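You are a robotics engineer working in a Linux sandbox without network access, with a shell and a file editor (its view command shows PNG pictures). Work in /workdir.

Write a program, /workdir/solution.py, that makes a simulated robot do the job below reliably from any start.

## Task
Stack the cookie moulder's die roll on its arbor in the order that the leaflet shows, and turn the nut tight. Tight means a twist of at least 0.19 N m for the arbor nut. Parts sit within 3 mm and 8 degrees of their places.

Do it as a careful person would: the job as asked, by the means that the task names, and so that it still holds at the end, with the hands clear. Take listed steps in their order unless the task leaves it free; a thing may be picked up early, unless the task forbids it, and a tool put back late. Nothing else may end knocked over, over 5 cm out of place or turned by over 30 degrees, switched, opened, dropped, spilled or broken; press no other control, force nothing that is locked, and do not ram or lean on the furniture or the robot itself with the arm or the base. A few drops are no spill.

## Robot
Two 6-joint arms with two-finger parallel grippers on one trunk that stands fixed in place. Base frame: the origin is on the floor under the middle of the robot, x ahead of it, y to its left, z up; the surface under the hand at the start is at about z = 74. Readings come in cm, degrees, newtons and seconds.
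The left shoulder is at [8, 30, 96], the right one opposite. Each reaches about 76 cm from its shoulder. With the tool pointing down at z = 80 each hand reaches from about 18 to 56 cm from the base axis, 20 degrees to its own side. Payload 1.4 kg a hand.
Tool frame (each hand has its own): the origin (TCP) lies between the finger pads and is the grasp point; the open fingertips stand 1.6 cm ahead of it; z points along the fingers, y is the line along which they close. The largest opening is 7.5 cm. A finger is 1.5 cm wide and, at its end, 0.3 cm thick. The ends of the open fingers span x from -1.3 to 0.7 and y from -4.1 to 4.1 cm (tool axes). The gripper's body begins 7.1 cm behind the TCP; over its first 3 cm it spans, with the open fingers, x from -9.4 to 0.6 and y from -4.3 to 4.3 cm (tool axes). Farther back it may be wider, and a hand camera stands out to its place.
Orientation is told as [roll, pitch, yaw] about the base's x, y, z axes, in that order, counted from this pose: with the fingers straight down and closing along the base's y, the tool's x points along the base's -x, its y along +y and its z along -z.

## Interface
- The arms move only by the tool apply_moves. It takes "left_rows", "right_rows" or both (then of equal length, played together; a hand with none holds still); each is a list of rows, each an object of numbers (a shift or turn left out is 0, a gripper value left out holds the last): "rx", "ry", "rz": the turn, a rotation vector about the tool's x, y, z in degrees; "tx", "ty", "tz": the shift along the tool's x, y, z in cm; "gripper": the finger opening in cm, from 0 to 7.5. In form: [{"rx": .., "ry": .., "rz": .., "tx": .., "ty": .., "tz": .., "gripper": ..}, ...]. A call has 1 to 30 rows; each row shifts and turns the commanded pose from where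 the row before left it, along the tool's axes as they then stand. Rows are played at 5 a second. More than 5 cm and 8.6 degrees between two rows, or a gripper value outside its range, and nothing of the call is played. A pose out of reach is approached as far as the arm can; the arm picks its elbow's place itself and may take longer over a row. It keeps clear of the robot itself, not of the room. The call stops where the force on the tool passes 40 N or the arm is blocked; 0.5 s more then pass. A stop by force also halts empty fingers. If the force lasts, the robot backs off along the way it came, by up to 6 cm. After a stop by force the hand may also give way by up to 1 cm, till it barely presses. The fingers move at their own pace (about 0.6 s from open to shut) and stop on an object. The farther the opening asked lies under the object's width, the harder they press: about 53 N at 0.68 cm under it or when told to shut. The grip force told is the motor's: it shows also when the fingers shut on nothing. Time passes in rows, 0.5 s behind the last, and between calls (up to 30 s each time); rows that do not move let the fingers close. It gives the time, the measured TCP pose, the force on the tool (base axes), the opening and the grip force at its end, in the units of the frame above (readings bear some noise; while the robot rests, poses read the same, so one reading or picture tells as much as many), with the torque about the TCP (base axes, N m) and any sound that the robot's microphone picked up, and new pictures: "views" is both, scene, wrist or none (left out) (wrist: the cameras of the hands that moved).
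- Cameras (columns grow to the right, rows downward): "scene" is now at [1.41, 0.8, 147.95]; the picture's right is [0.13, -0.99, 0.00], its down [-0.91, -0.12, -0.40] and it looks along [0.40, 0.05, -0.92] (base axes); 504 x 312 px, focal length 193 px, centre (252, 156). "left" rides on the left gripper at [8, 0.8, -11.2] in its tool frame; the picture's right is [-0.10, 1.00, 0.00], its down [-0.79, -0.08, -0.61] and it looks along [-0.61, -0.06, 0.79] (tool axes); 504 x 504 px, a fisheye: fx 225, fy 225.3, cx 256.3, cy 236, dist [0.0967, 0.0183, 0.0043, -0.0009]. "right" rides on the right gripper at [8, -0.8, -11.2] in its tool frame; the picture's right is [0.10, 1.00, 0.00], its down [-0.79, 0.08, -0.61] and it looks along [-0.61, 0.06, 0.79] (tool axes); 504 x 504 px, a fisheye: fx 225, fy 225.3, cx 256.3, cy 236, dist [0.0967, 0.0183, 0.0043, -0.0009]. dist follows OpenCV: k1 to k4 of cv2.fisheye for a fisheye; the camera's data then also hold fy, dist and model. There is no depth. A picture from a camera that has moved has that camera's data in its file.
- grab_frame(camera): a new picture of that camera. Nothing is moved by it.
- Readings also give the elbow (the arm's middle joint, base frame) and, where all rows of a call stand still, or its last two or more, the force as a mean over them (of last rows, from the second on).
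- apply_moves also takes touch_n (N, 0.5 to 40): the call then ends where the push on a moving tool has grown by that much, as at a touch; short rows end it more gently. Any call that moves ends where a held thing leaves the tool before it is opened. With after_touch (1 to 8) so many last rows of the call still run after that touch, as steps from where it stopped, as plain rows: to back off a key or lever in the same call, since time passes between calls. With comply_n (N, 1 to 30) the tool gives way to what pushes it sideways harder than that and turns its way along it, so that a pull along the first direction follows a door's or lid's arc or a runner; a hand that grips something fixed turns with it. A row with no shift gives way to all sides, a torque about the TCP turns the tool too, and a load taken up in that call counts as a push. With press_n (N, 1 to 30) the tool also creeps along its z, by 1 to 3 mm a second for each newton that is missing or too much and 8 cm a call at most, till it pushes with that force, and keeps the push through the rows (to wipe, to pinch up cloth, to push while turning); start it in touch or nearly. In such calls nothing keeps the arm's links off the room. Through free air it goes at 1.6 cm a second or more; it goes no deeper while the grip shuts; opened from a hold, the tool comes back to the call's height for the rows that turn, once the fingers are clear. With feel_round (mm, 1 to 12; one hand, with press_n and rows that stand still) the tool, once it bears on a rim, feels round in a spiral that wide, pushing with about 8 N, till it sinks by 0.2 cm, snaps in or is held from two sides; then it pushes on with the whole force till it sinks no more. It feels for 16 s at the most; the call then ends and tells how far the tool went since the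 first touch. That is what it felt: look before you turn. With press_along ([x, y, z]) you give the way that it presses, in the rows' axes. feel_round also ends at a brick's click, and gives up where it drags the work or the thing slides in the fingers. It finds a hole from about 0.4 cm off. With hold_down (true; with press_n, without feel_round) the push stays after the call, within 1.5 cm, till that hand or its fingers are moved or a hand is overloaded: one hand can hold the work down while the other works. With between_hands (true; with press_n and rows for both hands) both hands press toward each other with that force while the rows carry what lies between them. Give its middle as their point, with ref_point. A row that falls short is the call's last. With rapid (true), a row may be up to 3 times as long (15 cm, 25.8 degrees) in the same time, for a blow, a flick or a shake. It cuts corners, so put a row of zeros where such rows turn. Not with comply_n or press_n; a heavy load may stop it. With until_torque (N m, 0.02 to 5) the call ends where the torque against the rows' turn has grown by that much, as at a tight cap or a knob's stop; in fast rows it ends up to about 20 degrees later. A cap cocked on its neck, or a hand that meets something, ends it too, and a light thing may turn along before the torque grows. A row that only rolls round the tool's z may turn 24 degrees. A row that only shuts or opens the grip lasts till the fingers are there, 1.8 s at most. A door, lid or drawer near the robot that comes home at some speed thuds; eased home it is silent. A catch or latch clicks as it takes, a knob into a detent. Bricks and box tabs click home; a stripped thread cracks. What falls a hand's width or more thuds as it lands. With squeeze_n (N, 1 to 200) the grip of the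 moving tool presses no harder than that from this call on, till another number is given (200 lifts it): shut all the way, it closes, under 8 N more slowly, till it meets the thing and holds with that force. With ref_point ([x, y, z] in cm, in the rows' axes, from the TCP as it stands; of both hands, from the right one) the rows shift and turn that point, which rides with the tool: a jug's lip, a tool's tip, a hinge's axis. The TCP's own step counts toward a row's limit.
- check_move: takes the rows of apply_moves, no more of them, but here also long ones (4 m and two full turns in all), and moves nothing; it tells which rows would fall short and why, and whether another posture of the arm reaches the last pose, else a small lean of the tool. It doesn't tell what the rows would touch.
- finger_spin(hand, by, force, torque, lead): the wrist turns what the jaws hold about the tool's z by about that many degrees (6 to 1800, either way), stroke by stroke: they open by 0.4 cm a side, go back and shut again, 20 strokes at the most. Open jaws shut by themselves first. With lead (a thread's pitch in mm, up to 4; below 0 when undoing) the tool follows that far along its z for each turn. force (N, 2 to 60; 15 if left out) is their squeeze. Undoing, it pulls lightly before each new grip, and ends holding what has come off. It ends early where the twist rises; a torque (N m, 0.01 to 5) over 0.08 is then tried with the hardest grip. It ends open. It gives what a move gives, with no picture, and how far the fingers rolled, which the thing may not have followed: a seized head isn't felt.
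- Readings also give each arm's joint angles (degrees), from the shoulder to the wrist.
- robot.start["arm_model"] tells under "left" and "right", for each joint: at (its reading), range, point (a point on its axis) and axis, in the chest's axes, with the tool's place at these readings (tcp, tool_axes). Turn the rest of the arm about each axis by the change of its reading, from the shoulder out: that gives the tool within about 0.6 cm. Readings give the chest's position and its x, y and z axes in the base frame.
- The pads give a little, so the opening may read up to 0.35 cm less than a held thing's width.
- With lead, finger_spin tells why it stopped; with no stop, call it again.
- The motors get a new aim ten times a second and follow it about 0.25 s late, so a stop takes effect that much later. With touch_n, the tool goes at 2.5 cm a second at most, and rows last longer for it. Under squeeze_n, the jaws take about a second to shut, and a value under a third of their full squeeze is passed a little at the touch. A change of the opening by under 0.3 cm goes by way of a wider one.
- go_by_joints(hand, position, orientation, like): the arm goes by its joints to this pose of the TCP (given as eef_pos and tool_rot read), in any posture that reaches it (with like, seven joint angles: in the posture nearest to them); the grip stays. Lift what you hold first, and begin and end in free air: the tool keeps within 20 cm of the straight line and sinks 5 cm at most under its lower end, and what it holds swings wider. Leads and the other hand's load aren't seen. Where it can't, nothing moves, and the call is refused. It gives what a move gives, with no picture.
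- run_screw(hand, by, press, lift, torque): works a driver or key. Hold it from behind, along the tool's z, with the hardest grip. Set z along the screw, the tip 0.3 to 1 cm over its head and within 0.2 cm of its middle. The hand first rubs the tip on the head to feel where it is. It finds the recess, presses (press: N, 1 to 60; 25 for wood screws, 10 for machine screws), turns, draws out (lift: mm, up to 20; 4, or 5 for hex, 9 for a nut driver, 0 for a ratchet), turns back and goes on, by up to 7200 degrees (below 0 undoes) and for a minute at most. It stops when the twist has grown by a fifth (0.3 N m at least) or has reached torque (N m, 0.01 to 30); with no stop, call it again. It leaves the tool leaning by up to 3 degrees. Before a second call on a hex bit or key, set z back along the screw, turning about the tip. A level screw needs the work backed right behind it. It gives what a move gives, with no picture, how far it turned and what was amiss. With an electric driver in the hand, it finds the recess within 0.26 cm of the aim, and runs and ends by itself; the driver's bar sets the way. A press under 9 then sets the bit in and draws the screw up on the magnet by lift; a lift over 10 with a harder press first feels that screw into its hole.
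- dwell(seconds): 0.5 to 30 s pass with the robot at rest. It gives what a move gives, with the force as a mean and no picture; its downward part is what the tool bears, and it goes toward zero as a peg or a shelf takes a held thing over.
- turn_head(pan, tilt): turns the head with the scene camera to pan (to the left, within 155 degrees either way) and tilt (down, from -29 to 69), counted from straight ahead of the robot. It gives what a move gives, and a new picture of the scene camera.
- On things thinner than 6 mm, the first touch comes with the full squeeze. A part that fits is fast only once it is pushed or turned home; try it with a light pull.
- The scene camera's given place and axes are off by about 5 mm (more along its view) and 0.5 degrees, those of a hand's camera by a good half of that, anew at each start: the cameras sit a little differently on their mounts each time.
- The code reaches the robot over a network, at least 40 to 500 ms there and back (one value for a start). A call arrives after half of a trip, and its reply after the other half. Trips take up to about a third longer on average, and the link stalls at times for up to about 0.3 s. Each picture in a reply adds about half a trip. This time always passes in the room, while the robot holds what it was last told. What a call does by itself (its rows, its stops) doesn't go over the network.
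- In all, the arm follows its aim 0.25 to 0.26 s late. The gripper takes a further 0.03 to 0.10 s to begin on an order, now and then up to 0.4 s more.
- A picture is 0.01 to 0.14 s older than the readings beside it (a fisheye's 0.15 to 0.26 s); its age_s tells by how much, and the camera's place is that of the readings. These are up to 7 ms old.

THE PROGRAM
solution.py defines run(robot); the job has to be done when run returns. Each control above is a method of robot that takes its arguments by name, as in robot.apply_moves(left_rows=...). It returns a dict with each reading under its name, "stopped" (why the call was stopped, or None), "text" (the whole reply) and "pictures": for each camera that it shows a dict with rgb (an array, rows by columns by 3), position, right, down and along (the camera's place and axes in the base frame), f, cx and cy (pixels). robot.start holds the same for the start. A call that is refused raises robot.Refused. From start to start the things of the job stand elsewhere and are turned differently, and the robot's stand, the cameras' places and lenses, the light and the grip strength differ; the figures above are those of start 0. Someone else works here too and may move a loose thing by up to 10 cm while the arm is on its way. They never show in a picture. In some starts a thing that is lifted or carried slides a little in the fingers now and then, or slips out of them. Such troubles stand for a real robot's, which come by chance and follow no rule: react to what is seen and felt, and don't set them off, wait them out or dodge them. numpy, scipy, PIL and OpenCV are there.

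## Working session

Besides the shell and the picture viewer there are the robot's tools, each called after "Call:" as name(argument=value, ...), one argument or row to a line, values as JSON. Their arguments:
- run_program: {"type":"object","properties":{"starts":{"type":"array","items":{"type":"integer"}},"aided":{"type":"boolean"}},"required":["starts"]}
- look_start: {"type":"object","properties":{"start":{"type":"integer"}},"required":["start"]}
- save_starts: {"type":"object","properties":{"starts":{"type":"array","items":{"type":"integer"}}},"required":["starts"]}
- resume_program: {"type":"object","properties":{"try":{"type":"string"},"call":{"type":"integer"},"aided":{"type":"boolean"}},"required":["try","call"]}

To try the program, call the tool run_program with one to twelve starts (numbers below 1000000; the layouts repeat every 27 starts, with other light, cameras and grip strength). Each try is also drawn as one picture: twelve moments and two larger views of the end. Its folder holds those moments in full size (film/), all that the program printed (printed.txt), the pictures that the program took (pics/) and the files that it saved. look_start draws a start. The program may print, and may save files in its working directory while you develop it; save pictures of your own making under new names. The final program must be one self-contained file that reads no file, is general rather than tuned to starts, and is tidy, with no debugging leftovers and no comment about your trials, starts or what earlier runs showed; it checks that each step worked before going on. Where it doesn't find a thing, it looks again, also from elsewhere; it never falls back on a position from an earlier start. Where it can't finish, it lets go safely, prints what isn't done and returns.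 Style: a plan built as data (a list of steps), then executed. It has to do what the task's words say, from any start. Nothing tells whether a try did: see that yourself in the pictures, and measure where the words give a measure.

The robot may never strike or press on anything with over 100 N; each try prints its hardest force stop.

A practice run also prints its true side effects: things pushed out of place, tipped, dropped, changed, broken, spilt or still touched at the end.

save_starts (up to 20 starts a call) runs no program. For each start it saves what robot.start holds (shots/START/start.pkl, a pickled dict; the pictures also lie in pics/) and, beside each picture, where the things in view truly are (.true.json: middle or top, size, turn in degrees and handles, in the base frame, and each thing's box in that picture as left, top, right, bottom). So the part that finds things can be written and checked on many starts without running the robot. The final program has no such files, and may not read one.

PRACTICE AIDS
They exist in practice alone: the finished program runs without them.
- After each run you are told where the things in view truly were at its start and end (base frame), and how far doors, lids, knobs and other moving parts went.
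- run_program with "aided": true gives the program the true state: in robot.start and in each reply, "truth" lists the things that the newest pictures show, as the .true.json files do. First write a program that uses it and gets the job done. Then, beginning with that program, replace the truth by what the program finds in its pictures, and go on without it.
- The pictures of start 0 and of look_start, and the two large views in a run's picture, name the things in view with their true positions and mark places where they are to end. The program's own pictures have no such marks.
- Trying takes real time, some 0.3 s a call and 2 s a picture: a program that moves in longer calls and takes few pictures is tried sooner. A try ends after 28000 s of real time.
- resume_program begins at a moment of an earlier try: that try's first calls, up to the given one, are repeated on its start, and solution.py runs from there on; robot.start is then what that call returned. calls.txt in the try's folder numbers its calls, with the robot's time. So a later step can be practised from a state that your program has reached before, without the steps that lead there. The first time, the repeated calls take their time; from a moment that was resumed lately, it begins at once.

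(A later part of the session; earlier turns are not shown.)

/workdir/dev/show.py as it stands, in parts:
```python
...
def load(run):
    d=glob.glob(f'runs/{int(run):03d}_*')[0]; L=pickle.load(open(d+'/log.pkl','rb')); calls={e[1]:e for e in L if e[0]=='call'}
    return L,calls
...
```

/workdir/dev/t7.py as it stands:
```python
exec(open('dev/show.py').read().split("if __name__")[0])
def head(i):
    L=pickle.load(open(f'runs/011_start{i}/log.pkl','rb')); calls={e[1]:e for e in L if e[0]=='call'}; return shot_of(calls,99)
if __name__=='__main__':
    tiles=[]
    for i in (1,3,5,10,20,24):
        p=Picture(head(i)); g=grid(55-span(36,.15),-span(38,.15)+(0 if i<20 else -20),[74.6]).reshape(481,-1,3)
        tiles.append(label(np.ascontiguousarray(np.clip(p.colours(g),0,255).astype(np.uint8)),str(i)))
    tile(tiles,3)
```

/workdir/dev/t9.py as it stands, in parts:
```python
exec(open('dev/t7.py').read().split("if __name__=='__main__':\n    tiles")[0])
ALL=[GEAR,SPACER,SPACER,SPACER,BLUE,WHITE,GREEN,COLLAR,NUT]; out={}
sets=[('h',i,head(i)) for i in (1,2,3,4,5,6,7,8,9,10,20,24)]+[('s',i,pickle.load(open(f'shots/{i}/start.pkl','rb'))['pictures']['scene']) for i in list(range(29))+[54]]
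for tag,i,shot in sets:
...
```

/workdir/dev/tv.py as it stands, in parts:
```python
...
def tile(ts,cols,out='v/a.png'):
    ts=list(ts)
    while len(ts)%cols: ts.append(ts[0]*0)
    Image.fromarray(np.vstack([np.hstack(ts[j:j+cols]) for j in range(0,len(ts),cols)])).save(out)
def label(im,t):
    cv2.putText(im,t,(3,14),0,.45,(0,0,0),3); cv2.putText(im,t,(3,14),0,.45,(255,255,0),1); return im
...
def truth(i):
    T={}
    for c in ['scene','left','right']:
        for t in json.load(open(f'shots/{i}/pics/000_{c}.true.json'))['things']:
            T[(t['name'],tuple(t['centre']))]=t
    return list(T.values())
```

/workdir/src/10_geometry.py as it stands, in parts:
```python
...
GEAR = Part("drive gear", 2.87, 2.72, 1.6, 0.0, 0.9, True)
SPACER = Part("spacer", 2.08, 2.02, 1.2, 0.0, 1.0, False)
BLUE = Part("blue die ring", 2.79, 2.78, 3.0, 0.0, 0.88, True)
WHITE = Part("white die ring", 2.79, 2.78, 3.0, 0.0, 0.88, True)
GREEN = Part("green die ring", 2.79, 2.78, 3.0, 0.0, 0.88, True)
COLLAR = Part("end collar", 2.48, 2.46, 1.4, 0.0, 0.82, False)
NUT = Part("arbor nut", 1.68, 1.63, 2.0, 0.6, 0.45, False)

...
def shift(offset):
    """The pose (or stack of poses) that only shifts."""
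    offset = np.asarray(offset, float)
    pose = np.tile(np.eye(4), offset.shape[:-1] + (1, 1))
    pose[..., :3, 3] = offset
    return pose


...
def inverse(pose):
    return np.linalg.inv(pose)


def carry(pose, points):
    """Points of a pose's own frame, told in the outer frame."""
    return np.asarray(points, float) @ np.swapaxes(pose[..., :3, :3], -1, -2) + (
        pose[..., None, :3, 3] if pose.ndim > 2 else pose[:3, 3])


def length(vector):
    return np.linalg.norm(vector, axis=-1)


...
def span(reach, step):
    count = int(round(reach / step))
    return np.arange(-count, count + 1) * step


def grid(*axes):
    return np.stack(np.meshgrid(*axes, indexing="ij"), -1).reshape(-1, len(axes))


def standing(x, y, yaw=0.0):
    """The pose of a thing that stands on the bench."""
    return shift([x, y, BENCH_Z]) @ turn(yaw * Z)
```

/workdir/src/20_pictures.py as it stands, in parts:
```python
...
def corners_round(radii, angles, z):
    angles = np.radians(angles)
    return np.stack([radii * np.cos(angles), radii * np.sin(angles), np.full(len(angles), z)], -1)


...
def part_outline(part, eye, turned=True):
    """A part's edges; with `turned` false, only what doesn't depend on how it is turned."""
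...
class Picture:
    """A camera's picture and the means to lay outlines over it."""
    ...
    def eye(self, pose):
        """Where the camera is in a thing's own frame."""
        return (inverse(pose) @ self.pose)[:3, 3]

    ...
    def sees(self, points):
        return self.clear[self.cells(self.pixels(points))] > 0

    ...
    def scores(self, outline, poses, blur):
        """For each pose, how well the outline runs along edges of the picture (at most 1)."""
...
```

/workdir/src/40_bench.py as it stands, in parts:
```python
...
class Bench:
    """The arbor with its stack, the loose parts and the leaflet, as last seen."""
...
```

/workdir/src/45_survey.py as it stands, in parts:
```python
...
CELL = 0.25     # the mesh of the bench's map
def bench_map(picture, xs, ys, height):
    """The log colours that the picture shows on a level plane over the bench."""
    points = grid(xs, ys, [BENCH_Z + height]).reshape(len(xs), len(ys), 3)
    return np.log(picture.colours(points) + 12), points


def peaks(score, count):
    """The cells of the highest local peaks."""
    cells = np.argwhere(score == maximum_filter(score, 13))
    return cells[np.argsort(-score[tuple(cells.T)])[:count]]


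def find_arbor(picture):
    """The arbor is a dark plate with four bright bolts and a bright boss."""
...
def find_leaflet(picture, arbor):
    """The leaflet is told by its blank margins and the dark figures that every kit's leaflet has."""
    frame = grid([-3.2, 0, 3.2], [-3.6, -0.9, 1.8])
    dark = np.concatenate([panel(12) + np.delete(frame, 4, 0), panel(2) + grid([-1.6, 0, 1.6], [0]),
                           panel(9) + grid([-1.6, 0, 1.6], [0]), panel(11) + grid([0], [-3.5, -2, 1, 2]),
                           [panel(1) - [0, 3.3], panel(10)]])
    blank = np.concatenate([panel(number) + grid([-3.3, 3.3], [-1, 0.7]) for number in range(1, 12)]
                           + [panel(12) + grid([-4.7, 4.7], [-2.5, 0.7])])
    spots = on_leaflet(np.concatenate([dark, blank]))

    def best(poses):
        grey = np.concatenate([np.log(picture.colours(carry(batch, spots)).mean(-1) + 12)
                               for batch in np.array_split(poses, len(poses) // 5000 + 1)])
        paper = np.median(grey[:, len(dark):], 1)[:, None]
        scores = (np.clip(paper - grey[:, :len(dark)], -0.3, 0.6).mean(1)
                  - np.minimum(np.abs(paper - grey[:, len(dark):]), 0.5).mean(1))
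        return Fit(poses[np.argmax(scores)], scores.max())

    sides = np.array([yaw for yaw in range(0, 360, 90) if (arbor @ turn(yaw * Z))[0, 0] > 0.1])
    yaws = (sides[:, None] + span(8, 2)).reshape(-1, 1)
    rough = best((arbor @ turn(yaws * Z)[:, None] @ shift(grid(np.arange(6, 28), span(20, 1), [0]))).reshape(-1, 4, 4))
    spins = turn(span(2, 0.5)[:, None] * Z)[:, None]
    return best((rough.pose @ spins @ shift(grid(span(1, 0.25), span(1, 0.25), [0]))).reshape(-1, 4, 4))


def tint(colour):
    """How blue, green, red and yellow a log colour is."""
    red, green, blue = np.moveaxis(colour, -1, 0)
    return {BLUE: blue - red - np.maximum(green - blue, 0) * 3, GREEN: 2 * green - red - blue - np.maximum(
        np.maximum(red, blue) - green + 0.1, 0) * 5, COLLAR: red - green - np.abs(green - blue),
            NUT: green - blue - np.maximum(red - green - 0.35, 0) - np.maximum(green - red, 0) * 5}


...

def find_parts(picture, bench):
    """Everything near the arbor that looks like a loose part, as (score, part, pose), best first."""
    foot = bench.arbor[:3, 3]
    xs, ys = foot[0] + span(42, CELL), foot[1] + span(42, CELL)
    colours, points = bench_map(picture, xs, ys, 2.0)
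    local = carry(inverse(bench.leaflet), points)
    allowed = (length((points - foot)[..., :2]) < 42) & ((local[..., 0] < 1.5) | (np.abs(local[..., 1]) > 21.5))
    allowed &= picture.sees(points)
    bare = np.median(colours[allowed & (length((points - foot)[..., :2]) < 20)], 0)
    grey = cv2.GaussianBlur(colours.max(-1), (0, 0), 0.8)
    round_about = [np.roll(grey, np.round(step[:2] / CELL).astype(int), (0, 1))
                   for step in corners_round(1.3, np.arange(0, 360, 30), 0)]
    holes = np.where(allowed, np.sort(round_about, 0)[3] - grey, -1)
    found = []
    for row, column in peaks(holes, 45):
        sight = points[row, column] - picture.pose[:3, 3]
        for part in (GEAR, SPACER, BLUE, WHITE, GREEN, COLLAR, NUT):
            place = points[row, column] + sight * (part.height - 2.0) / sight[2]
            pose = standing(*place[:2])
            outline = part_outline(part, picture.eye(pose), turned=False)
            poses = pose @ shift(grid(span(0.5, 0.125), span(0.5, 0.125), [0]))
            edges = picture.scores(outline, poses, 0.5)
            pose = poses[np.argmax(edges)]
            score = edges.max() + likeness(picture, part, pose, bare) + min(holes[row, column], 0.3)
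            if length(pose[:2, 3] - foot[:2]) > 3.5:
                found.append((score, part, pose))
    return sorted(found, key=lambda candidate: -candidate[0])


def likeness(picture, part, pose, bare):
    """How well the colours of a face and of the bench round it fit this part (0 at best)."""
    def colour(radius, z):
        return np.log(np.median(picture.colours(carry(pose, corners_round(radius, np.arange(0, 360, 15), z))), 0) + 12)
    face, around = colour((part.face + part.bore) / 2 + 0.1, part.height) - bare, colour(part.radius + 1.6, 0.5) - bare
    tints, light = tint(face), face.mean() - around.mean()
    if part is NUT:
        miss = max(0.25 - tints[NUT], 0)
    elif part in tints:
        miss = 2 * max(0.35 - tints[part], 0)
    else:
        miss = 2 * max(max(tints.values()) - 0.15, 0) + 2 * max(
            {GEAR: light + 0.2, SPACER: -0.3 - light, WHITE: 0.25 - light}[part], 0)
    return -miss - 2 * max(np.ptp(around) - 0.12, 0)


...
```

View /workdir/v/a.png

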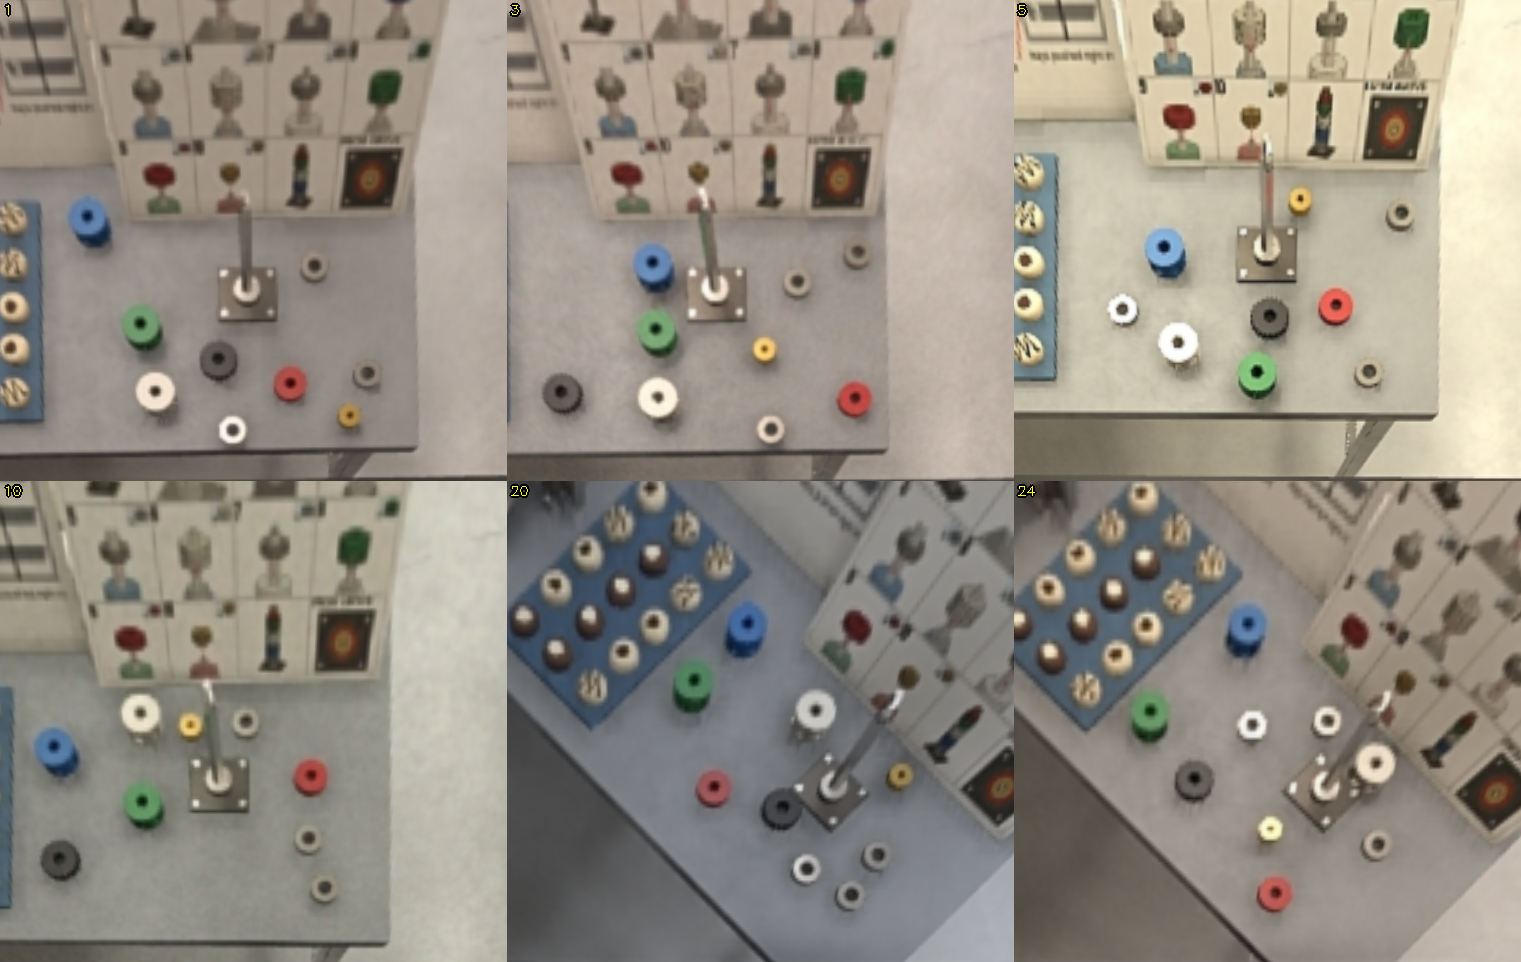

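```bash
cd /workdir; python3 - <<'E'
import re
s=open('src/45_survey.py').read()
old=s[s.index("def find_parts"):]
new='''def find_parts(picture, bench):
    """Everything near the arbor that looks like a loose part, as (score, part, pose), best first."""
    foot = bench.arbor[:3, 3]
    xs, ys = foot[0] + span(48, CELL), foot[1] + span(48, CELL)
    colours, points = bench_map(picture, xs, ys, 2.0)
    behind, aside, _ = np.moveaxis(carry(inverse(bench.leaflet), points), -1, 0)
    away = length((points - foot)[..., :2])
    allowed = (away < 48) & (behind < np.where(np.abs(aside) < 21.5, 1.5, 8)) & picture.sees(points)
    bare = np.median(colours[allowed & (away < 20)], 0)
    grey, brass = cv2.GaussianBlur(colours.max(-1), (0, 0), 0.8), cv2.GaussianBlur(tint(colours - bare)[NUT], (0, 0), 3)
    holes = np.where(allowed, round_about(grey, 1.3)[3] - grey, -1)
    spots = np.where(allowed, brass - np.maximum(round_about(brass, 3.0)[9], 0), -1)
    found = []
    for cue, count, parts in ((holes, 40, (GEAR, SPACER, BLUE, WHITE, GREEN, COLLAR)), (spots, 5, (NUT,))):
        for row, column in peaks(cue, count):
            sight = points[row, column] - picture.pose[:3, 3]
            for part in parts:
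                pose = standing(*(points[row, column] + sight * (part.height - 2.0) / sight[2])[:2])
                poses = pose @ shift(grid(span(0.625, 0.125), span(0.625, 0.125), [0]))
                edges = picture.scores(part_outline(part, picture.eye(pose), turned=False), poses, 0.5)
                pose = poses[np.argmax(edges)]
                if length(pose[:2, 3] - foot[:2]) > 3.5:
                    score = edges.max() + likeness(picture, part, pose, bare) + min(cue[row, column], 0.3)
                    found.append((score, part, pose))
    return sorted(found, key=lambda candidate: -candidate[0])


def round_about(values, radius):
    """For each cell of a map, twelve values on a circle round it, from the least up."""
    steps = np.round(corners_round(radius / CELL, np.arange(0, 360, 30), 0)[:, :2]).astype(int)
    return np.sort([np.roll(values, step, (0, 1)) for step in steps], 0)


'''+old[old.index("def likeness"):]
s=s.replace(old,new)
s=s.replace("span(8, 2)).reshape(-1, 1)","span(12, 2)).reshape(-1, 1)")
open('src/45_survey.py','w').write(s)
E
python3 dev/t9.py 2>&1 | cut -c1-200
python3 - <<'E'
import pickle
L=pickle.load(open('/workdir/runs/008_start0/log.pkl','rb'))
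last=None
for e in L:
    if e[0]=='call':
        r=e[4]
        for t in r.get('truth',[]) or []:
            if t['name']=='green die ring' and t['centre']!=last: last=t['centre']; print(e[1],r['t'],last,r['right_eef_pos'])
        odd=[l for l in r['text'].splitlines() if l and not l.startswith(('t:','left_','right_','chest','head','truth'))]
        if odd: print(e[1],r['t'],odd[:2])
    if e[0]=='state': print(e[1],e[2])
print(r.keys())
E
```

```text
h 1 [46.8  0.9] 1 1.12 leaf [12.  -2.8] 1 0.59 bwg min 0.75 false 0.74 spacer [33. 14.]   1s
h 2 [48.4  5.7] -1 1.05 leaf [15.1 -2.1] -3 0.59 bwg min 0.72 false 0.78 spacer [42. 19.]   2s
h 3 [46.9  6.6] 0 1.09 leaf [12.2 -3. ] -0 0.58 bwg min 0.74 false 0.68 spacer [32. 15.]   2s
h 4 [47.1 -3.4] -0 1.01 leaf [13.3 -2.2] 1 0.59 bwg min 0.77 false 0.76 spacer [55.  6.]   1s
h 5 [52.9  0.1] -0 0.96 leaf [13.7 -3. ] -0 0.59 bwg min 0.73 false 0.69 spacer [40. 13.]   1s
h 6 [53.   0.1] 0 1.05 leaf [13.5 -2.5] 2 0.59 bwg min 0.75 false 0.76 spacer [50. 26.]  MISS arbor  1s
h 7 [47.9 -4.1] -1 1.06 leaf [17.1 -3.4] -2 0.59 bwg min 0.77 false 0.82 spacer [55. 15.]   1s
h 8 [47.   0.2] -1 1.17 leaf [16.8 -3. ] 1 0.59 bwg min 0.72 false 0.75 spacer [33. 15.]   1s
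h 9 [47.5  6.4] 1 1.05 leaf [13.7 -2. ] -1 0.59 bwg min 0.71 false 0.8 spacer [46. 26.]  MISS arbor  2s
h 10 [45.5  5.1] -0 1.18 leaf [15.1 -2.7] 2 0.59 bwg min 0.76 false 0.84 spacer [56. 16.]   2s
h 20 [ 44.5 -30.4] -45 1.01 leaf [13.5 -1.7] -0 0.56 bwg min 0.82 false 0.84 spacer [ 56. -29.]   2s
h 24 [ 44.4 -28.3] 54 0.75 leaf [ -5.1 -12.8] -102 0.55 bwg min 0.86 false 0.87 white  [67. -2.]  MISS arbor  2s
s 0 [ 46.6 -13.7] -0 1.00 leaf [15.5 -3. ] -1 0.57 bwg min 0.73 false 0.82 spacer [44. 12.]   2s
s 1 [47.1  1.1] 1 1.05 leaf [12.  -2.8] 1 0.58 bwg min 0.77 false 0.73 spacer [37.  5.]   1s
s 2 [48.4  5.7] 1 0.91 leaf [15.1 -2.3] -3 0.58 bwg min 0.77 false 0.78 spacer [42. 19.]   1s
s 3 [46.8  6.7] 0 1.07 leaf [11.8 -3. ] 2 0.57 bwg min 0.74 false 0.72 spacer [31. 16.]   1s
s 4 [47.1 -3.4] 0 0.99 leaf [13.5 -2.3] -0 0.57 bwg min 0.78 false 0.75 spacer [55.  8.]   1s
s 5 [ 71.  -18.7] 86 0.52 leaf [ 14.6 -22. ] -87 0.26 None min 0.80 false 0.8 spacer [54.  0.] BAD ('spacer', array([54.,  0.])) MISS spacer 1s
s 6 [53.2  0.1] 0 1.05 leaf [13.8 -2.2] 1 0.58 bwg min 0.76 false 0.75 spacer [51. 26.]  MISS arbor  1s
s 7 [47.6 -4. ] -1 1.02 leaf [17.4 -3.4] -2 0.58 bwg min 0.80 false 0.8 spacer [54. 15.]   2s
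s 8 [47.   0.2] -1 1.09 leaf [17.4 -3.4] 1 0.58 bwg min 0.74 false 0.75 spacer [33. 15.]   2s
s 9 [47.4  6.3] 0 1.01 leaf [13.7 -2. ] -1 0.58 bwg min 0.86 false 0.94 spacer [39. 12.] BAD ('spacer', array([39., 12.])) MISS spacer arbor  2s
s 10 [45.5  5.2] -1 1.11 leaf [15.6 -2.7] 4 0.58 bwg min 0.76 false 0.81 spacer [56. 17.]   2s
s 11 [56.4 -9. ] 0 0.87 leaf [13.5 -2. ] -2 0.58 bwg min 0.76 false 0.71 drive  [ 62. -23.]   1s
s 12 [46.9  1.4] -1 1.08 leaf [12.6 -2.3] -0 0.57 bwg min 0.71 false 0.81 spacer [51. 12.]   1s
s 13 [64.  -5.7] 51 0.55 leaf [-18.6 -10.7] -88 0.21 None min 0.61 false 0.8 spacer [48. 12.] BAD ('drive ', array([101.,  14.])) MISS drive  green  2s
s 14 [51.8  6.6] -0 0.99 leaf [13.5 -1.8] 0 0.58 bwg min 0.72 false 0.79 spacer [43. 14.]  MISS arbor  2s
s 15 [47.3  2. ] -0 1.07 leaf [13.8 -2. ] 0 0.58 bwg min 0.74 false 0.77 spacer [38.  8.]   2s
s 16 [52.6  6.5] 0 1.07 leaf [13.5 -2.2] 0 0.58 bwg min 0.73 false 0.79 spacer [45.  3.]   2s
s 17 [47.   7.2] -0 1.14 leaf [13.8 -2. ] -0 0.57 bwg min 0.48 false 0.73 spacer [33.  8.] BAD ('blue d', array([46., 41.])) MISS blue d 2s
s 18 [47.2 -3.9] -0 1.03 leaf [15.9 -2.8] -0 0.58 bwg min 0.78 false 0.75 spacer [ 47. -14.]   2s
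s 19 [47.  -2.5] -0 1.00 leaf [16.2 -2.3] -3 0.57 bwg min 0.74 false 0.74 spacer [31. 18.]   2s
s 20 [ 44.9 -55.8] 44 0.52 leaf [ 29.1 -11.3] 5 0.35 None min 0.73 false 0.84 spacer [ 57. -27.] BAD ('spacer', array([ 45., -31.])) MISS spacer blue d green  2s
s 21 [52.4  7. ] 0 1.15 leaf [15.6 -2.1] -3 0.58 bwg min 0.81 false 0.82 spacer [58. 18.]   2s
s 22 [47.2 -2.6] 0 1.09 leaf [13.5 -2. ] -0 0.57 bwg min 0.70 false 0.8 spacer [ 54. -11.] BAD ('spacer', array([ 62., -10.])) MISS spacer 2s
s 23 [46.1 -4.5] -1 1.04 leaf [16.5 -3.1] 3 0.58 bwg min 0.73 false 0.8 spacer [57.  5.]   2s
s 24 [65.8 12.3] 29 0.38 leaf [  4.7 -21.2] -85 0.18 None min 0.66 false 0.9 spacer [65.  3.] BAD ('spacer', array([65.,  3.])) ('spacer', array([75., 13.])) ('spacer', array([69., -2.])) ('arbor ', a
s 25 [46.8  0.4] -0 0.96 leaf [15.  -2.8] 2 0.57 bwg min 0.82 false 0.76 spacer [ 49. -21.]   2s
s 26 [52.2 11.2] -0 1.13 leaf [14.7 -2.7] 2 0.59 bwg min 0.84 false 0.87 spacer [48. 23.]  MISS green  2s
s 27 [ 47.4 -14.1] -0 0.95 leaf [15. -3.] 2 0.56 bwg min 0.62 false 0.69 spacer [45. 11.]   2s
s 28 [46.5  1.6] -1 1.08 leaf [12.  -2.8] 1 0.58 bwg min 0.72 false 0.77 spacer [37.  6.]   2s
s 54 [ 48.2 -13.9] -1 1.04 leaf [16. -3.] 0 0.56 bwg min 0.71 false 0.73 white  [46.  2.]   2s
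1 1.0 [54.1, 7.7, 75.5] [39.56, -30.06, 88.48]
3 6.0 ["left joints allow a turn about the tool's z of: [120.0, -120.0]"]
4 8.9 ["right joints allow a turn about the tool's z of: [120.0, -120.0]"]
5 9.9 ["right joints allow a turn about the tool's z of: [120.0, -120.0]"]
5 before drive gear
6 12.8 ["right joints allow a turn about the tool's z of: [120.0, -120.0]"]
7 16.8 ["right joints allow a turn about the tool's z of: [120.0, -120.0]"]
8 17.8 ["right joints allow a turn about the tool's z of: [120.0, -120.0]"]
9 19.6 ["right joints allow a turn about the tool's z of: [120.0, -120.0]"]
10 20.6 ["right joints allow a turn about the tool's z of: [120.0, -120.0]"]
11 22.4 ["right joints allow a turn about the tool's z of: [120.0, -120.0]"]
12 23.4 ["right joints allow a turn about the tool's z of: [120.0, -120.0]"]
13 24.3 ["right joints allow a turn about the tool's z of: [120.0, -120.0]"]
14 25.2 ["right joints allow a turn about the tool's z of: [120.0, -120.0]"]
15 26.2 ["right joints allow a turn about the tool's z of: [120.0, -120.0]"]
16 27.1 ["right joints allow a turn about the tool's z of: [120.0, -120.0]"]
17 28.6 ["right joints allow a turn about the tool's z of: [120.0, -120.0]"]
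18 30.8 ["right joints allow a turn about the tool's z of: [120.0, -120.0]"]
18 held drive gear
19 34.8 ["right joints allow a turn about the tool's z of: [120.0, -120.0]"]
20 35.7 ["right joints allow a turn about the tool's z of: [120.0, -120.0]"]
21 37.4 ["right joints allow a turn about the tool's z of: [120.0, -120.0]"]
22 38.3 ["right joints allow a turn about the tool's z of: [120.0, -120.0]"]
23 39.3 ["right joints allow a turn about the tool's z of: [120.0, -120.0]"]
24 40.2 ["right joints allow a turn about the tool's z of: [120.0, -120.0]"]
25 41.2 ["right joints allow a turn about the tool's z of: [120.0, -120.0]"]
26 42.1 ["right joints allow a turn about the tool's z of: [120.0, -120.0]"]
27 43.0 ["right joints allow a turn about the tool's z of: [120.0, -120.0]"]
28 44.0 ["right joints allow a turn about the tool's z of: [120.0, -120.0]"]
29 44.9 ["right joints allow a turn about the tool's z of: [120.0, -120.0]"]
30 45.9 ["right joints allow a turn about the tool's z of: [120.0, -120.0]"]
31 48.7 ["right joints allow a turn about the tool's z of: [120.0, -120.0]"]
32 49.7 ["right joints allow a turn about the tool's z of: [120.0, -120.0]"]
33 50.6 ["right joints allow a turn about the tool's z of: [120.0, -120.0]"]
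34 51.6 ["right joints allow a turn about the tool's z of: [120.0, -120.0]"]
35 52.5 ["right joints allow a turn about the tool's z of: [120.0, -120.0]"]
36 53.5 ["right joints allow a turn about the tool's z of: [120.0, -120.0]"]
37 55.0 ["right joints allow a turn about the tool's z of: [120.0, -120.0]"]
38 56.3 ["right joints allow a turn about the tool's z of: [120.0, -120.0]"]
39 57.9 ["right joints allow a turn about the tool's z of: [120.0, -120.0]"]
40 59.4 ["right joints allow a turn about the tool's z of: [120.0, -120.0]"]
41 60.8 ["right joints allow a turn about the tool's z of: [120.0, -120.0]"]
42 62.1 ["right joints allow a turn about the tool's z of: [120.0, -120.0]"]
43 63.5 ["right joints allow a turn about the tool's z of: [120.0, -120.0]"]
44 64.4 ["right joints allow a turn about the tool's z of: [120.0, -120.0]"]
45 65.5 ["right joints allow a turn about the tool's z of: [120.0, -120.0]"]
46 68.1 ["right joints allow a turn about the tool's z of: [120.0, -120.0]"]
47 69.0 ["right joints allow a turn about the tool's z of: [120.0, -120.0]"]
47 before spacer
48 70.4 ["right joints allow a turn about the tool's z of: [120.0, -120.0]"]
49 75.5 ["right joints allow a turn about the tool's z of: [120.0, -130.0]"]
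50 76.5 ["right joints allow a turn about the tool's z of: [120.0, -130.0]"]
51 78.3 ["right joints allow a turn about the tool's z of: [120.0, -130.0]"]
52 79.3 ["right joints allow a turn about the tool's z of: [120.0, -130.0]"]
53 81.0 ["right joints allow a turn about the tool's z of: [120.0, -130.0]"]
54 81.9 ["right joints allow a turn about the tool's z of: [120.0, -130.0]"]
55 83.9 ["right joints allow a turn about the tool's z of: [120.0, -130.0]"]
56 86.0 ["right joints allow a turn about the tool's z of: [120.0, -130.0]"]
56 held spacer
57 91.2 ["right joints allow a turn about the tool's z of: [110.0, -120.0]"]
58 92.1 ["right joints allow a turn about the tool's z of: [110.0, -120.0]"]
59 94.5 ["right joints allow a turn about the tool's z of: [110.0, -120.0]"]
60 95.4 ["right joints allow a turn about the tool's z of: [110.0, -120.0]"]
61 96.3 ["right joints allow a turn about the tool's z of: [110.0, -120.0]"]
62 97.3 ["right joints allow a turn about the tool's z of: [110.0, -120.0]"]
63 98.2 ["right joints allow a turn about the tool's z of: [110.0, -120.0]"]
64 99.2 ["right joints allow a turn about the tool's z of: [110.0, -120.0]"]
65 100.1 ["right joints allow a turn about the tool's z of: [110.0, -120.0]"]
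66 101.0 ["right joints allow a turn about the tool's z of: [110.0, -120.0]"]
67 102.0 ["right joints allow a turn about the tool's z of: [110.0, -120.0]"]
68 103.7 ["right joints allow a turn about the tool's z of: [110.0, -120.0]"]
69 105.1 ["right joints allow a turn about the tool's z of: [110.0, -120.0]"]
70 106.4 ["right joints allow a turn about the tool's z of: [110.0, -120.0]"]
71 107.8 ["right joints allow a turn about the tool's z of: [110.0, -120.0]"]
72 109.1 ["right joints allow a turn about the tool's z of: [110.0, -120.0]"]
73 110.4 ["right joints allow a turn about the tool's z of: [110.0, -120.0]"]
74 111.8 ["right joints allow a turn about the tool's z of: [110.0, -120.0]"]
75 112.7 ["right joints allow a turn about the tool's z of: [110.0, -120.0]"]
76 113.9 ["right joints allow a turn about the tool's z of: [110.0, -120.0]"]
77 116.2 ["right joints allow a turn about the tool's z of: [110.0, -120.0]"]
78 117.1 ["right joints allow a turn about the tool's z of: [110.0, -120.0]"]
78 before blue die ring
79 118.3 ["right joints allow a turn about the tool's z of: [110.0, -120.0]"]
80 123.1 ["right joints allow a turn about the tool's z of: [120.0, -120.0]"]
81 124.0 ["right joints allow a turn about the tool's z of: [120.0, -120.0]"]
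82 125.8 ["right joints allow a turn about the tool's z of: [120.0, -120.0]"]
83 126.8 ["right joints allow a turn about the tool's z of: [120.0, -120.0]"]
84 128.6 ["right joints allow a turn about the tool's z of: [120.0, -120.0]"]
85 129.5 ["right joints allow a turn about the tool's z of: [120.0, -120.0]"]
86 130.4 ["right joints allow a turn about the tool's z of: [120.0, -120.0]"]
87 131.4 ["right joints allow a turn about the tool's z of: [120.0, -120.0]"]
88 132.3 ["right joints allow a turn about the tool's z of: [120.0, -120.0]"]
89 133.3 ["right joints allow a turn about the tool's z of: [120.0, -120.0]"]
90 134.8 ["right joints allow a turn about the tool's z of: [120.0, -120.0]"]
91 137.0 ["right joints allow a turn about the tool's z of: [120.0, -120.0]"]
91 held blue die ring
92 141.3 ["right joints allow a turn about the tool's z of: [110.0, -130.0]"]
93 142.3 ["right joints allow a turn about the tool's z of: [110.0, -130.0]"]
94 144.3 ["right joints allow a turn about the tool's z of: [120.0, -120.0]"]
95 145.2 ["right joints allow a turn about the tool's z of: [120.0, -120.0]"]
96 146.2 ["right joints allow a turn about the tool's z of: [120.0, -120.0]"]
97 147.1 ["right joints allow a turn about the tool's z of: [120.0, -120.0]"]
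98 148.1 ["right joints allow a turn about the tool's z of: [120.0, -120.0]"]
99 149.0 ["right joints allow a turn about the tool's z of: [120.0, -120.0]"]
100 149.9 ["right joints allow a turn about the tool's z of: [120.0, -120.0]"]
101 150.9 ["right joints allow a turn about the tool's z of: [120.0, -120.0]"]
102 151.8 ["right joints allow a turn about the tool's z of: [120.0, -120.0]"]
103 152.7 ["right joints allow a turn about the tool's z of: [120.0, -120.0]"]
104 155.4 ["right joints allow a turn about the tool's z of: [110.0, -120.0]"]
105 156.3 ["right joints allow a turn about the tool's z of: [110.0, -120.0]"]
106 157.2 ["right joints allow a turn about the tool's z of: [120.0, -120.0]"]
107 158.2 ["right joints allow a turn about the tool's z of: [120.0, -120.0]"]
108 159.1 ["right joints allow a turn about the tool's z of: [120.0, -120.0]"]
109 160.6 ["right joints allow a turn about the tool's z of: [120.0, -120.0]"]
110 162.2 ["right joints allow a turn about the tool's z of: [120.0, -120.0]"]
111 163.5 ["right joints allow a turn about the tool's z of: [110.0, -120.0]"]
112 164.8 ["right joints allow a turn about the tool's z of: [120.0, -120.0]"]
113 166.4 ["right joints allow a turn about the tool's z of: [120.0, -120.0]"]
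114 167.9 ["right joints allow a turn about the tool's z of: [120.0, -120.0]"]
115 169.3 ["right joints allow a turn about the tool's z of: [120.0, -120.0]"]
116 170.6 ["right joints allow a turn about the tool's z of: [120.0, -120.0]"]
117 171.8 ["right joints allow a turn about the tool's z of: [120.0, -120.0]"]
118 174.5 ["right joints allow a turn about the tool's z of: [120.0, -120.0]"]
119 175.4 ["right joints allow a turn about the tool's z of: [120.0, -120.0]"]
119 before spacer
120 176.8 ["right joints allow a turn about the tool's z of: [120.0, -120.0]"]
121 180.1 ["right joints allow a turn about the tool's z of: [140.0, -100.0]"]
122 181.1 ["right joints allow a turn about the tool's z of: [140.0, -100.0]"]
123 183.0 ["right joints allow a turn about the tool's z of: [140.0, -100.0]"]
124 183.9 ["right joints allow a turn about the tool's z of: [140.0, -100.0]"]
125 185.7 ["right joints allow a turn about the tool's z of: [130.0, -100.0]"]
126 186.6 ["right joints allow a turn about the tool's z of: [130.0, -100.0]"]
127 187.5 ["right joints allow a turn about the tool's z of: [140.0, -100.0]"]
128 188.5 ["right joints allow a turn about the tool's z of: [130.0, -100.0]"]
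129 189.4 ["right joints allow a turn about the tool's z of: [130.0, -100.0]"]
130 190.3 ["right joints allow a turn about the tool's z of: [140.0, -100.0]"]
131 191.3 ["right joints allow a turn about the tool's z of: [140.0, -100.0]"]
132 192.2 ["right joints allow a turn about the tool's z of: [140.0, -100.0]"]
133 193.2 ["right joints allow a turn about the tool's z of: [140.0, -100.0]"]
134 195.1 ["right joints allow a turn about the tool's z of: [140.0, -100.0]"]
135 197.2 ["right joints allow a turn about the tool's z of: [140.0, -100.0]"]
135 held spacer
136 201.2 ["right joints allow a turn about the tool's z of: [120.0, -120.0]"]
137 202.1 ["right joints allow a turn about the tool's z of: [120.0, -120.0]"]
138 203.7 ["right joints allow a turn about the tool's z of: [120.0, -120.0]"]
139 204.6 ["right joints allow a turn about the tool's z of: [120.0, -120.0]"]
140 205.6 ["right joints allow a turn about the tool's z of: [120.0, -120.0]"]
141 206.5 ["right joints allow a turn about the tool's z of: [120.0, -120.0]"]
142 208.9 ["right joints allow a turn about the tool's z of: [120.0, -120.0]"]
143 209.8 ["right joints allow a turn about the tool's z of: [120.0, -120.0]"]
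144 210.8 ["right joints allow a turn about the tool's z of: [120.0, -120.0]"]
145 211.7 ["right joints allow a turn about the tool's z of: [120.0, -120.0]"]
146 212.6 ["right joints allow a turn about the tool's z of: [120.0, -120.0]"]
147 213.6 ["right joints allow a turn about the tool's z of: [120.0, -120.0]"]
148 214.7 ["right joints allow a turn about the tool's z of: [120.0, -120.0]"]
149 215.7 ["right joints allow a turn about the tool's z of: [120.0, -120.0]"]
150 216.6 ["right joints allow a turn about the tool's z of: [120.0, -120.0]"]
151 218.4 ["right joints allow a turn about the tool's z of: [120.0, -120.0]"]
152 219.9 ["right joints allow a turn about the tool's z of: [120.0, -120.0]"]
153 221.2 ["right joints allow a turn about the tool's z of: [120.0, -120.0]"]
154 222.6 ["right joints allow a turn about the tool's z of: [120.0, -120.0]"]
155 223.9 ["right joints allow a turn about the tool's z of: [120.0, -120.0]"]
156 225.3 ["right joints allow a turn about the tool's z of: [120.0, -120.0]"]
157 226.4 ["right joints allow a turn about the tool's z of: [120.0, -120.0]"]
158 227.6 ["right joints allow a turn about the tool's z of: [120.0, -120.0]"]
159 230.0 ["right joints allow a turn about the tool's z of: [120.0, -120.0]"]
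160 230.9 ["right joints allow a turn about the tool's z of: [120.0, -120.0]"]
160 before white die ring
161 232.2 ["right joints allow a turn about the tool's z of: [120.0, -120.0]"]
162 237.4 ["right joints allow a turn about the tool's z of: [110.0, -120.0]"]
163 238.4 ["right joints allow a turn about the tool's z of: [110.0, -120.0]"]
164 240.2 ["right joints allow a turn about the tool's z of: [110.0, -120.0]"]
165 241.2 ["right joints allow a turn about the tool's z of: [110.0, -120.0]"]
166 243.1 ["right joints allow a turn about the tool's z of: [110.0, -120.0]"]
167 244.0 ["right joints allow a turn about the tool's z of: [110.0, -120.0]"]
168 244.9 ["right joints allow a turn about the tool's z of: [110.0, -120.0]"]
169 246.0 ["right joints allow a turn about the tool's z of: [110.0, -120.0]"]
170 246.9 ["right joints allow a turn about the tool's z of: [110.0, -120.0]"]
171 247.9 ["right joints allow a turn about the tool's z of: [110.0, -120.0]"]
172 248.8 ["right joints allow a turn about the tool's z of: [110.0, -120.0]"]
173 250.3 ["right joints allow a turn about the tool's z of: [110.0, -120.0]"]
174 252.5 ["right joints allow a turn about the tool's z of: [110.0, -120.0]"]
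174 held white die ring
175 256.9 ["right joints allow a turn about the tool's z of: [100.0, -140.0]"]
176 257.8 ["right joints allow a turn about the tool's z of: [100.0, -140.0]"]
177 259.5 ["right joints allow a turn about the tool's z of: [100.0, -130.0]"]
178 260.5 ["right joints allow a turn about the tool's z of: [100.0, -130.0]"]
179 261.4 ["right joints allow a turn about the tool's z of: [100.0, -130.0]"]
180 262.4 ["right joints allow a turn about the tool's z of: [100.0, -130.0]"]
181 263.4 ["right joints allow a turn about the tool's z of: [100.0, -130.0]"]
182 264.3 ["right joints allow a turn about the tool's z of: [100.0, -130.0]"]
183 265.3 ["right joints allow a turn about the tool's z of: [100.0, -130.0]"]
184 266.3 ["right joints allow a turn about the tool's z of: [100.0, -130.0]"]
185 267.2 ["right joints allow a turn about the tool's z of: [100.0, -130.0]"]
186 270.2 ["right joints allow a turn about the tool's z of: [100.0, -140.0]"]
187 271.2 ["right joints allow a turn about the tool's z of: [100.0, -140.0]"]
188 272.1 ["right joints allow a turn about the tool's z of: [100.0, -140.0]"]
189 273.1 ["right joints allow a turn about the tool's z of: [100.0, -140.0]"]
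190 274.0 ["right joints allow a turn about the tool's z of: [100.0, -130.0]"]
191 274.9 ["right joints allow a turn about the tool's z of: [100.0, -130.0]"]
192 275.9 ["right joints allow a turn about the tool's z of: [100.0, -130.0]"]
193 277.4 ["right joints allow a turn about the tool's z of: [100.0, -130.0]"]
194 278.8 ["right joints allow a turn about the tool's z of: [100.0, -140.0]"]
195 280.3 ["right joints allow a turn about the tool's z of: [100.0, -130.0]"]
196 281.9 ["right joints allow a turn about the tool's z of: [100.0, -140.0]"]
197 283.4 ["right joints allow a turn about the tool's z of: [100.0, -130.0]"]
198 284.9 ["right joints allow a turn about the tool's z of: [100.0, -130.0]"]
199 286.5 ["right joints allow a turn about the tool's z of: [100.0, -130.0]"]
200 288.0 ["right joints allow a turn about the tool's z of: [100.0, -140.0]"]
201 289.1 ["right joints allow a turn about the tool's z of: [100.0, -130.0]"]
202 290.2 ["right joints allow a turn about the tool's z of: [100.0, -130.0]"]
203 292.8 ["right joints allow a turn about the tool's z of: [100.0, -140.0]"]
204 293.7 ["right joints allow a turn about the tool's z of: [100.0, -140.0]"]
204 before spacer
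205 294.9 ["right joints allow a turn about the tool's z of: [100.0, -140.0]"]
206 299.9 ["right joints allow a turn about the tool's z of: [170.0, -70.0]"]
207 300.8 ["right joints allow a turn about the tool's z of: [170.0, -70.0]"]
208 302.7 ["right joints allow a turn about the tool's z of: [170.0, -80.0]"]
209 303.6 ["right joints allow a turn about the tool's z of: [170.0, -80.0]"]
210 305.4 ["right joints allow a turn about the tool's z of: [160.0, -80.0]"]
211 306.3 ["right joints allow a turn about the tool's z of: [160.0, -80.0]"]
212 307.2 ["right joints allow a turn about the tool's z of: [170.0, -80.0]"]
213 308.2 ["right joints allow a turn about the tool's z of: [170.0, -80.0]"]
214 309.1 ["right joints allow a turn about the tool's z of: [170.0, -80.0]"]
215 310.1 ["right joints allow a turn about the tool's z of: [170.0, -80.0]"]
216 311.0 ["right joints allow a turn about the tool's z of: [170.0, -80.0]"]
217 311.9 ["right joints allow a turn about the tool's z of: [170.0, -80.0]"]
218 312.9 ["right joints allow a turn about the tool's z of: [170.0, -80.0]"]
219 315.2 ["right joints allow a turn about the tool's z of: [170.0, -80.0]"]
220 317.4 ["right joints allow a turn about the tool's z of: [170.0, -80.0]"]
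220 held spacer
221 321.7 ["right joints allow a turn about the tool's z of: [120.0, -120.0]"]
222 322.7 ["right joints allow a turn about the tool's z of: [120.0, -120.0]"]
223 324.4 ["right joints allow a turn about the tool's z of: [120.0, -120.0]"]
224 325.3 ["right joints allow a turn about the tool's z of: [120.0, -120.0]"]
225 326.3 ["right joints allow a turn about the tool's z of: [120.0, -120.0]"]
226 327.2 ["right joints allow a turn about the tool's z of: [120.0, -120.0]"]
227 329.4 ["right joints allow a turn about the tool's z of: [120.0, -120.0]"]
228 330.4 ["right joints allow a turn about the tool's z of: [120.0, -120.0]"]
229 331.3 ["right joints allow a turn about the tool's z of: [120.0, -120.0]"]
230 332.3 ["right joints allow a turn about the tool's z of: [120.0, -120.0]"]
231 333.2 ["right joints allow a turn about the tool's z of: [120.0, -120.0]"]
232 334.1 ["right joints allow a turn about the tool's z of: [120.0, -120.0]"]
233 335.1 ["right joints allow a turn about the tool's z of: [110.0, -120.0]"]
234 336.8 ["right joints allow a turn about the tool's z of: [120.0, -120.0]"]
235 338.2 ["right joints allow a turn about the tool's z of: [120.0, -120.0]"]
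236 339.5 ["right joints allow a turn about the tool's z of: [120.0, -120.0]"]
237 340.9 ["right joints allow a turn about the tool's z of: [120.0, -120.0]"]
238 342.2 ["right joints allow a turn about the tool's z of: [120.0, -120.0]"]
239 343.5 ["right joints allow a turn about the tool's z of: [120.0, -120.0]"]
240 344.5 ["right joints allow a turn about the tool's z of: [120.0, -120.0]"]
241 345.6 ["right joints allow a turn about the tool's z of: [120.0, -120.0]"]
242 347.9 ["right joints allow a turn about the tool's z of: [120.0, -120.0]"]
243 348.8 ["right joints allow a turn about the tool's z of: [120.0, -120.0]"]
243 before green die ring
244 350.0 ["right joints allow a turn about the tool's z of: [120.0, -120.0]"]
245 353.5 [52.3, 11.2, 75.5] [50.95, 4.15, 81.93]
245 353.5 ["right joints allow a turn about the tool's z of: [110.0, -120.0]"]
246 354.5 [51.2, 13.3, 75.5] [50.95, 4.16, 81.92]
246 354.5 ["right joints allow a turn about the tool's z of: [110.0, -120.0]"]
dict_keys(['stopped', 'text', 't', 'left_eef_pos', 'left_tool_rot', 'left_contact_force', 'left_mean force', 'left_ft_torque', 'left_grip_width', 'left_finger_force', 'left_joint angles', 'left_elbow', 'right_eef_pos', 'right_tool_rot', 'right_contact_force', 'right_mean force', 'right_ft_torque', 'right_grip_width', 'right_finger_force', 'right_joint angles', 'right_elbow', "right joints allow a turn about the tool's z of", 'chest position', 'chest axes', 'head pan, tilt', 'truth', 'pictures'])
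```

```bash
cd /workdir; cat > dev/t10.py <<'E'
exec(open('dev/t7.py').read().split("if __name__=='__main__':\n    tiles")[0])
tiles=[]
for tag,i in (('h',6),('h',9),('s',14),('h',24),('s',22),('s',9),('s',26),('h',5)):
    shot=head(i) if tag=='h' else pickle.load(open(f'shots/{i}/start.pkl','rb'))['pictures']['scene']
    p=Picture(shot); a=find_arbor(p); lf=find_leaflet(p,a.pose); b=Bench(); b.arbor,b.leaflet=a.pose,lf.pose
    n=[t for t in truth(i) if t['name']=='arbor nut']; C=find_parts(p,b)
    c=np.array(n[0]['centre']) if n else a.pose[:3,3]
    print(tag,i,c,[(round(float(s),2),part.name[:6],pose[:2,3].round(1).tolist()) for s,part,pose in C if length(pose[:2,3]-c[:2])<2.5 or part is NUT][:6], p.colours(c+[0,1,1]).round())
    g=grid(c[0]-span(18,.1),c[1]-span(18,.1),[76]).reshape(361,-1,3)
    tiles.append(label(np.ascontiguousarray(np.clip(p.colours(g),0,255).astype(np.uint8)),tag+str(i)))
tile(tiles,4)
E
python3 dev/t10.py
```

```text
h 6 [45.5 13.9 75. ] [(0.25, 'arbor ', [50.7, 35.9]), (0.24, 'arbor ', [44.5, 35.5]), (0.1, 'arbor ', [63.9, 35.2]), (0.05, 'arbor ', [37.0, 35.2]), (0.01, 'arbor ', [63.4, 42.4])] [165. 159. 144.]
h 9 [37.7 11.  75. ] [(0.25, 'arbor ', [45.5, 41.9]), (0.16, 'arbor ', [39.1, 42.2]), (0.1, 'arbor ', [58.6, 41.1]), (0.08, 'arbor ', [58.6, 48.5]), (0.01, 'arbor ', [31.7, 41.5])] [250. 248. 223.]
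s 14 [38.7 23.7 75. ] [(0.17, 'arbor ', [48.1, 47.5]), (0.11, 'arbor ', [36.2, 23.3]), (0.05, 'arbor ', [43.3, 41.8]), (0.01, 'arbor ', [36.3, 41.3]), (-0.33, 'arbor ', [48.7, 41.7])] [219. 209. 133.]
h 24 [ 38.4 -20.9  75. ] [(0.28, 'arbor ', [63.8, 3.0]), (0.24, 'arbor ', [68.3, -1.5]), (0.13, 'arbor ', [82.1, -6.3]), (0.07, 'arbor ', [77.7, -11.5]), (0.05, 'arbor ', [58.7, 7.2])] [170. 161. 108.]
s 22 [41.5  5.  75. ] [(1.05, 'arbor ', [41.7, 6.4]), (0.16, 'arbor ', [44.8, 33.5]), (0.15, 'arbor ', [38.8, 33.3]), (0.07, 'arbor ', [57.8, 32.4]), (0.06, 'arbor ', [31.2, 32.5])] [165. 165.  94.]
s 9 [37.7 11.  75. ] [(0.94, 'spacer', [38.6, 11.5]), (0.71, 'arbor ', [38.1, 11.3]), (0.19, 'arbor ', [38.8, 42.4]), (0.17, 'arbor ', [45.4, 42.0]), (0.06, 'arbor ', [31.6, 41.3]), (0.01, 'arbor ', [31.6, 47.4])] [244. 244. 224.]
s 26 [39.2 -7.  75. ] [(0.87, 'arbor ', [39.4, -6.7]), (0.54, 'spacer', [39.6, -6.7]), (0.33, 'arbor ', [49.6, 46.7]), (0.32, 'drive ', [39.8, -6.9]), (0.16, 'arbor ', [63.2, 53.0]), (0.05, 'arbor ', [36.9, 46.0])] [187. 152.  85.]
h 5 [59.2 -3.9 75. ] [(0.87, 'arbor ', [60.0, -4.9]), (0.56, 'spacer', [60.3, -4.9]), (0.25, 'drive ', [60.5, -5.0]), (0.13, 'arbor ', [63.9, 34.7]), (0.05, 'arbor ', [50.9, 36.0]), (-0.03, 'arbor ', [63.7, 42.0])] [179. 166. 135.]
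```

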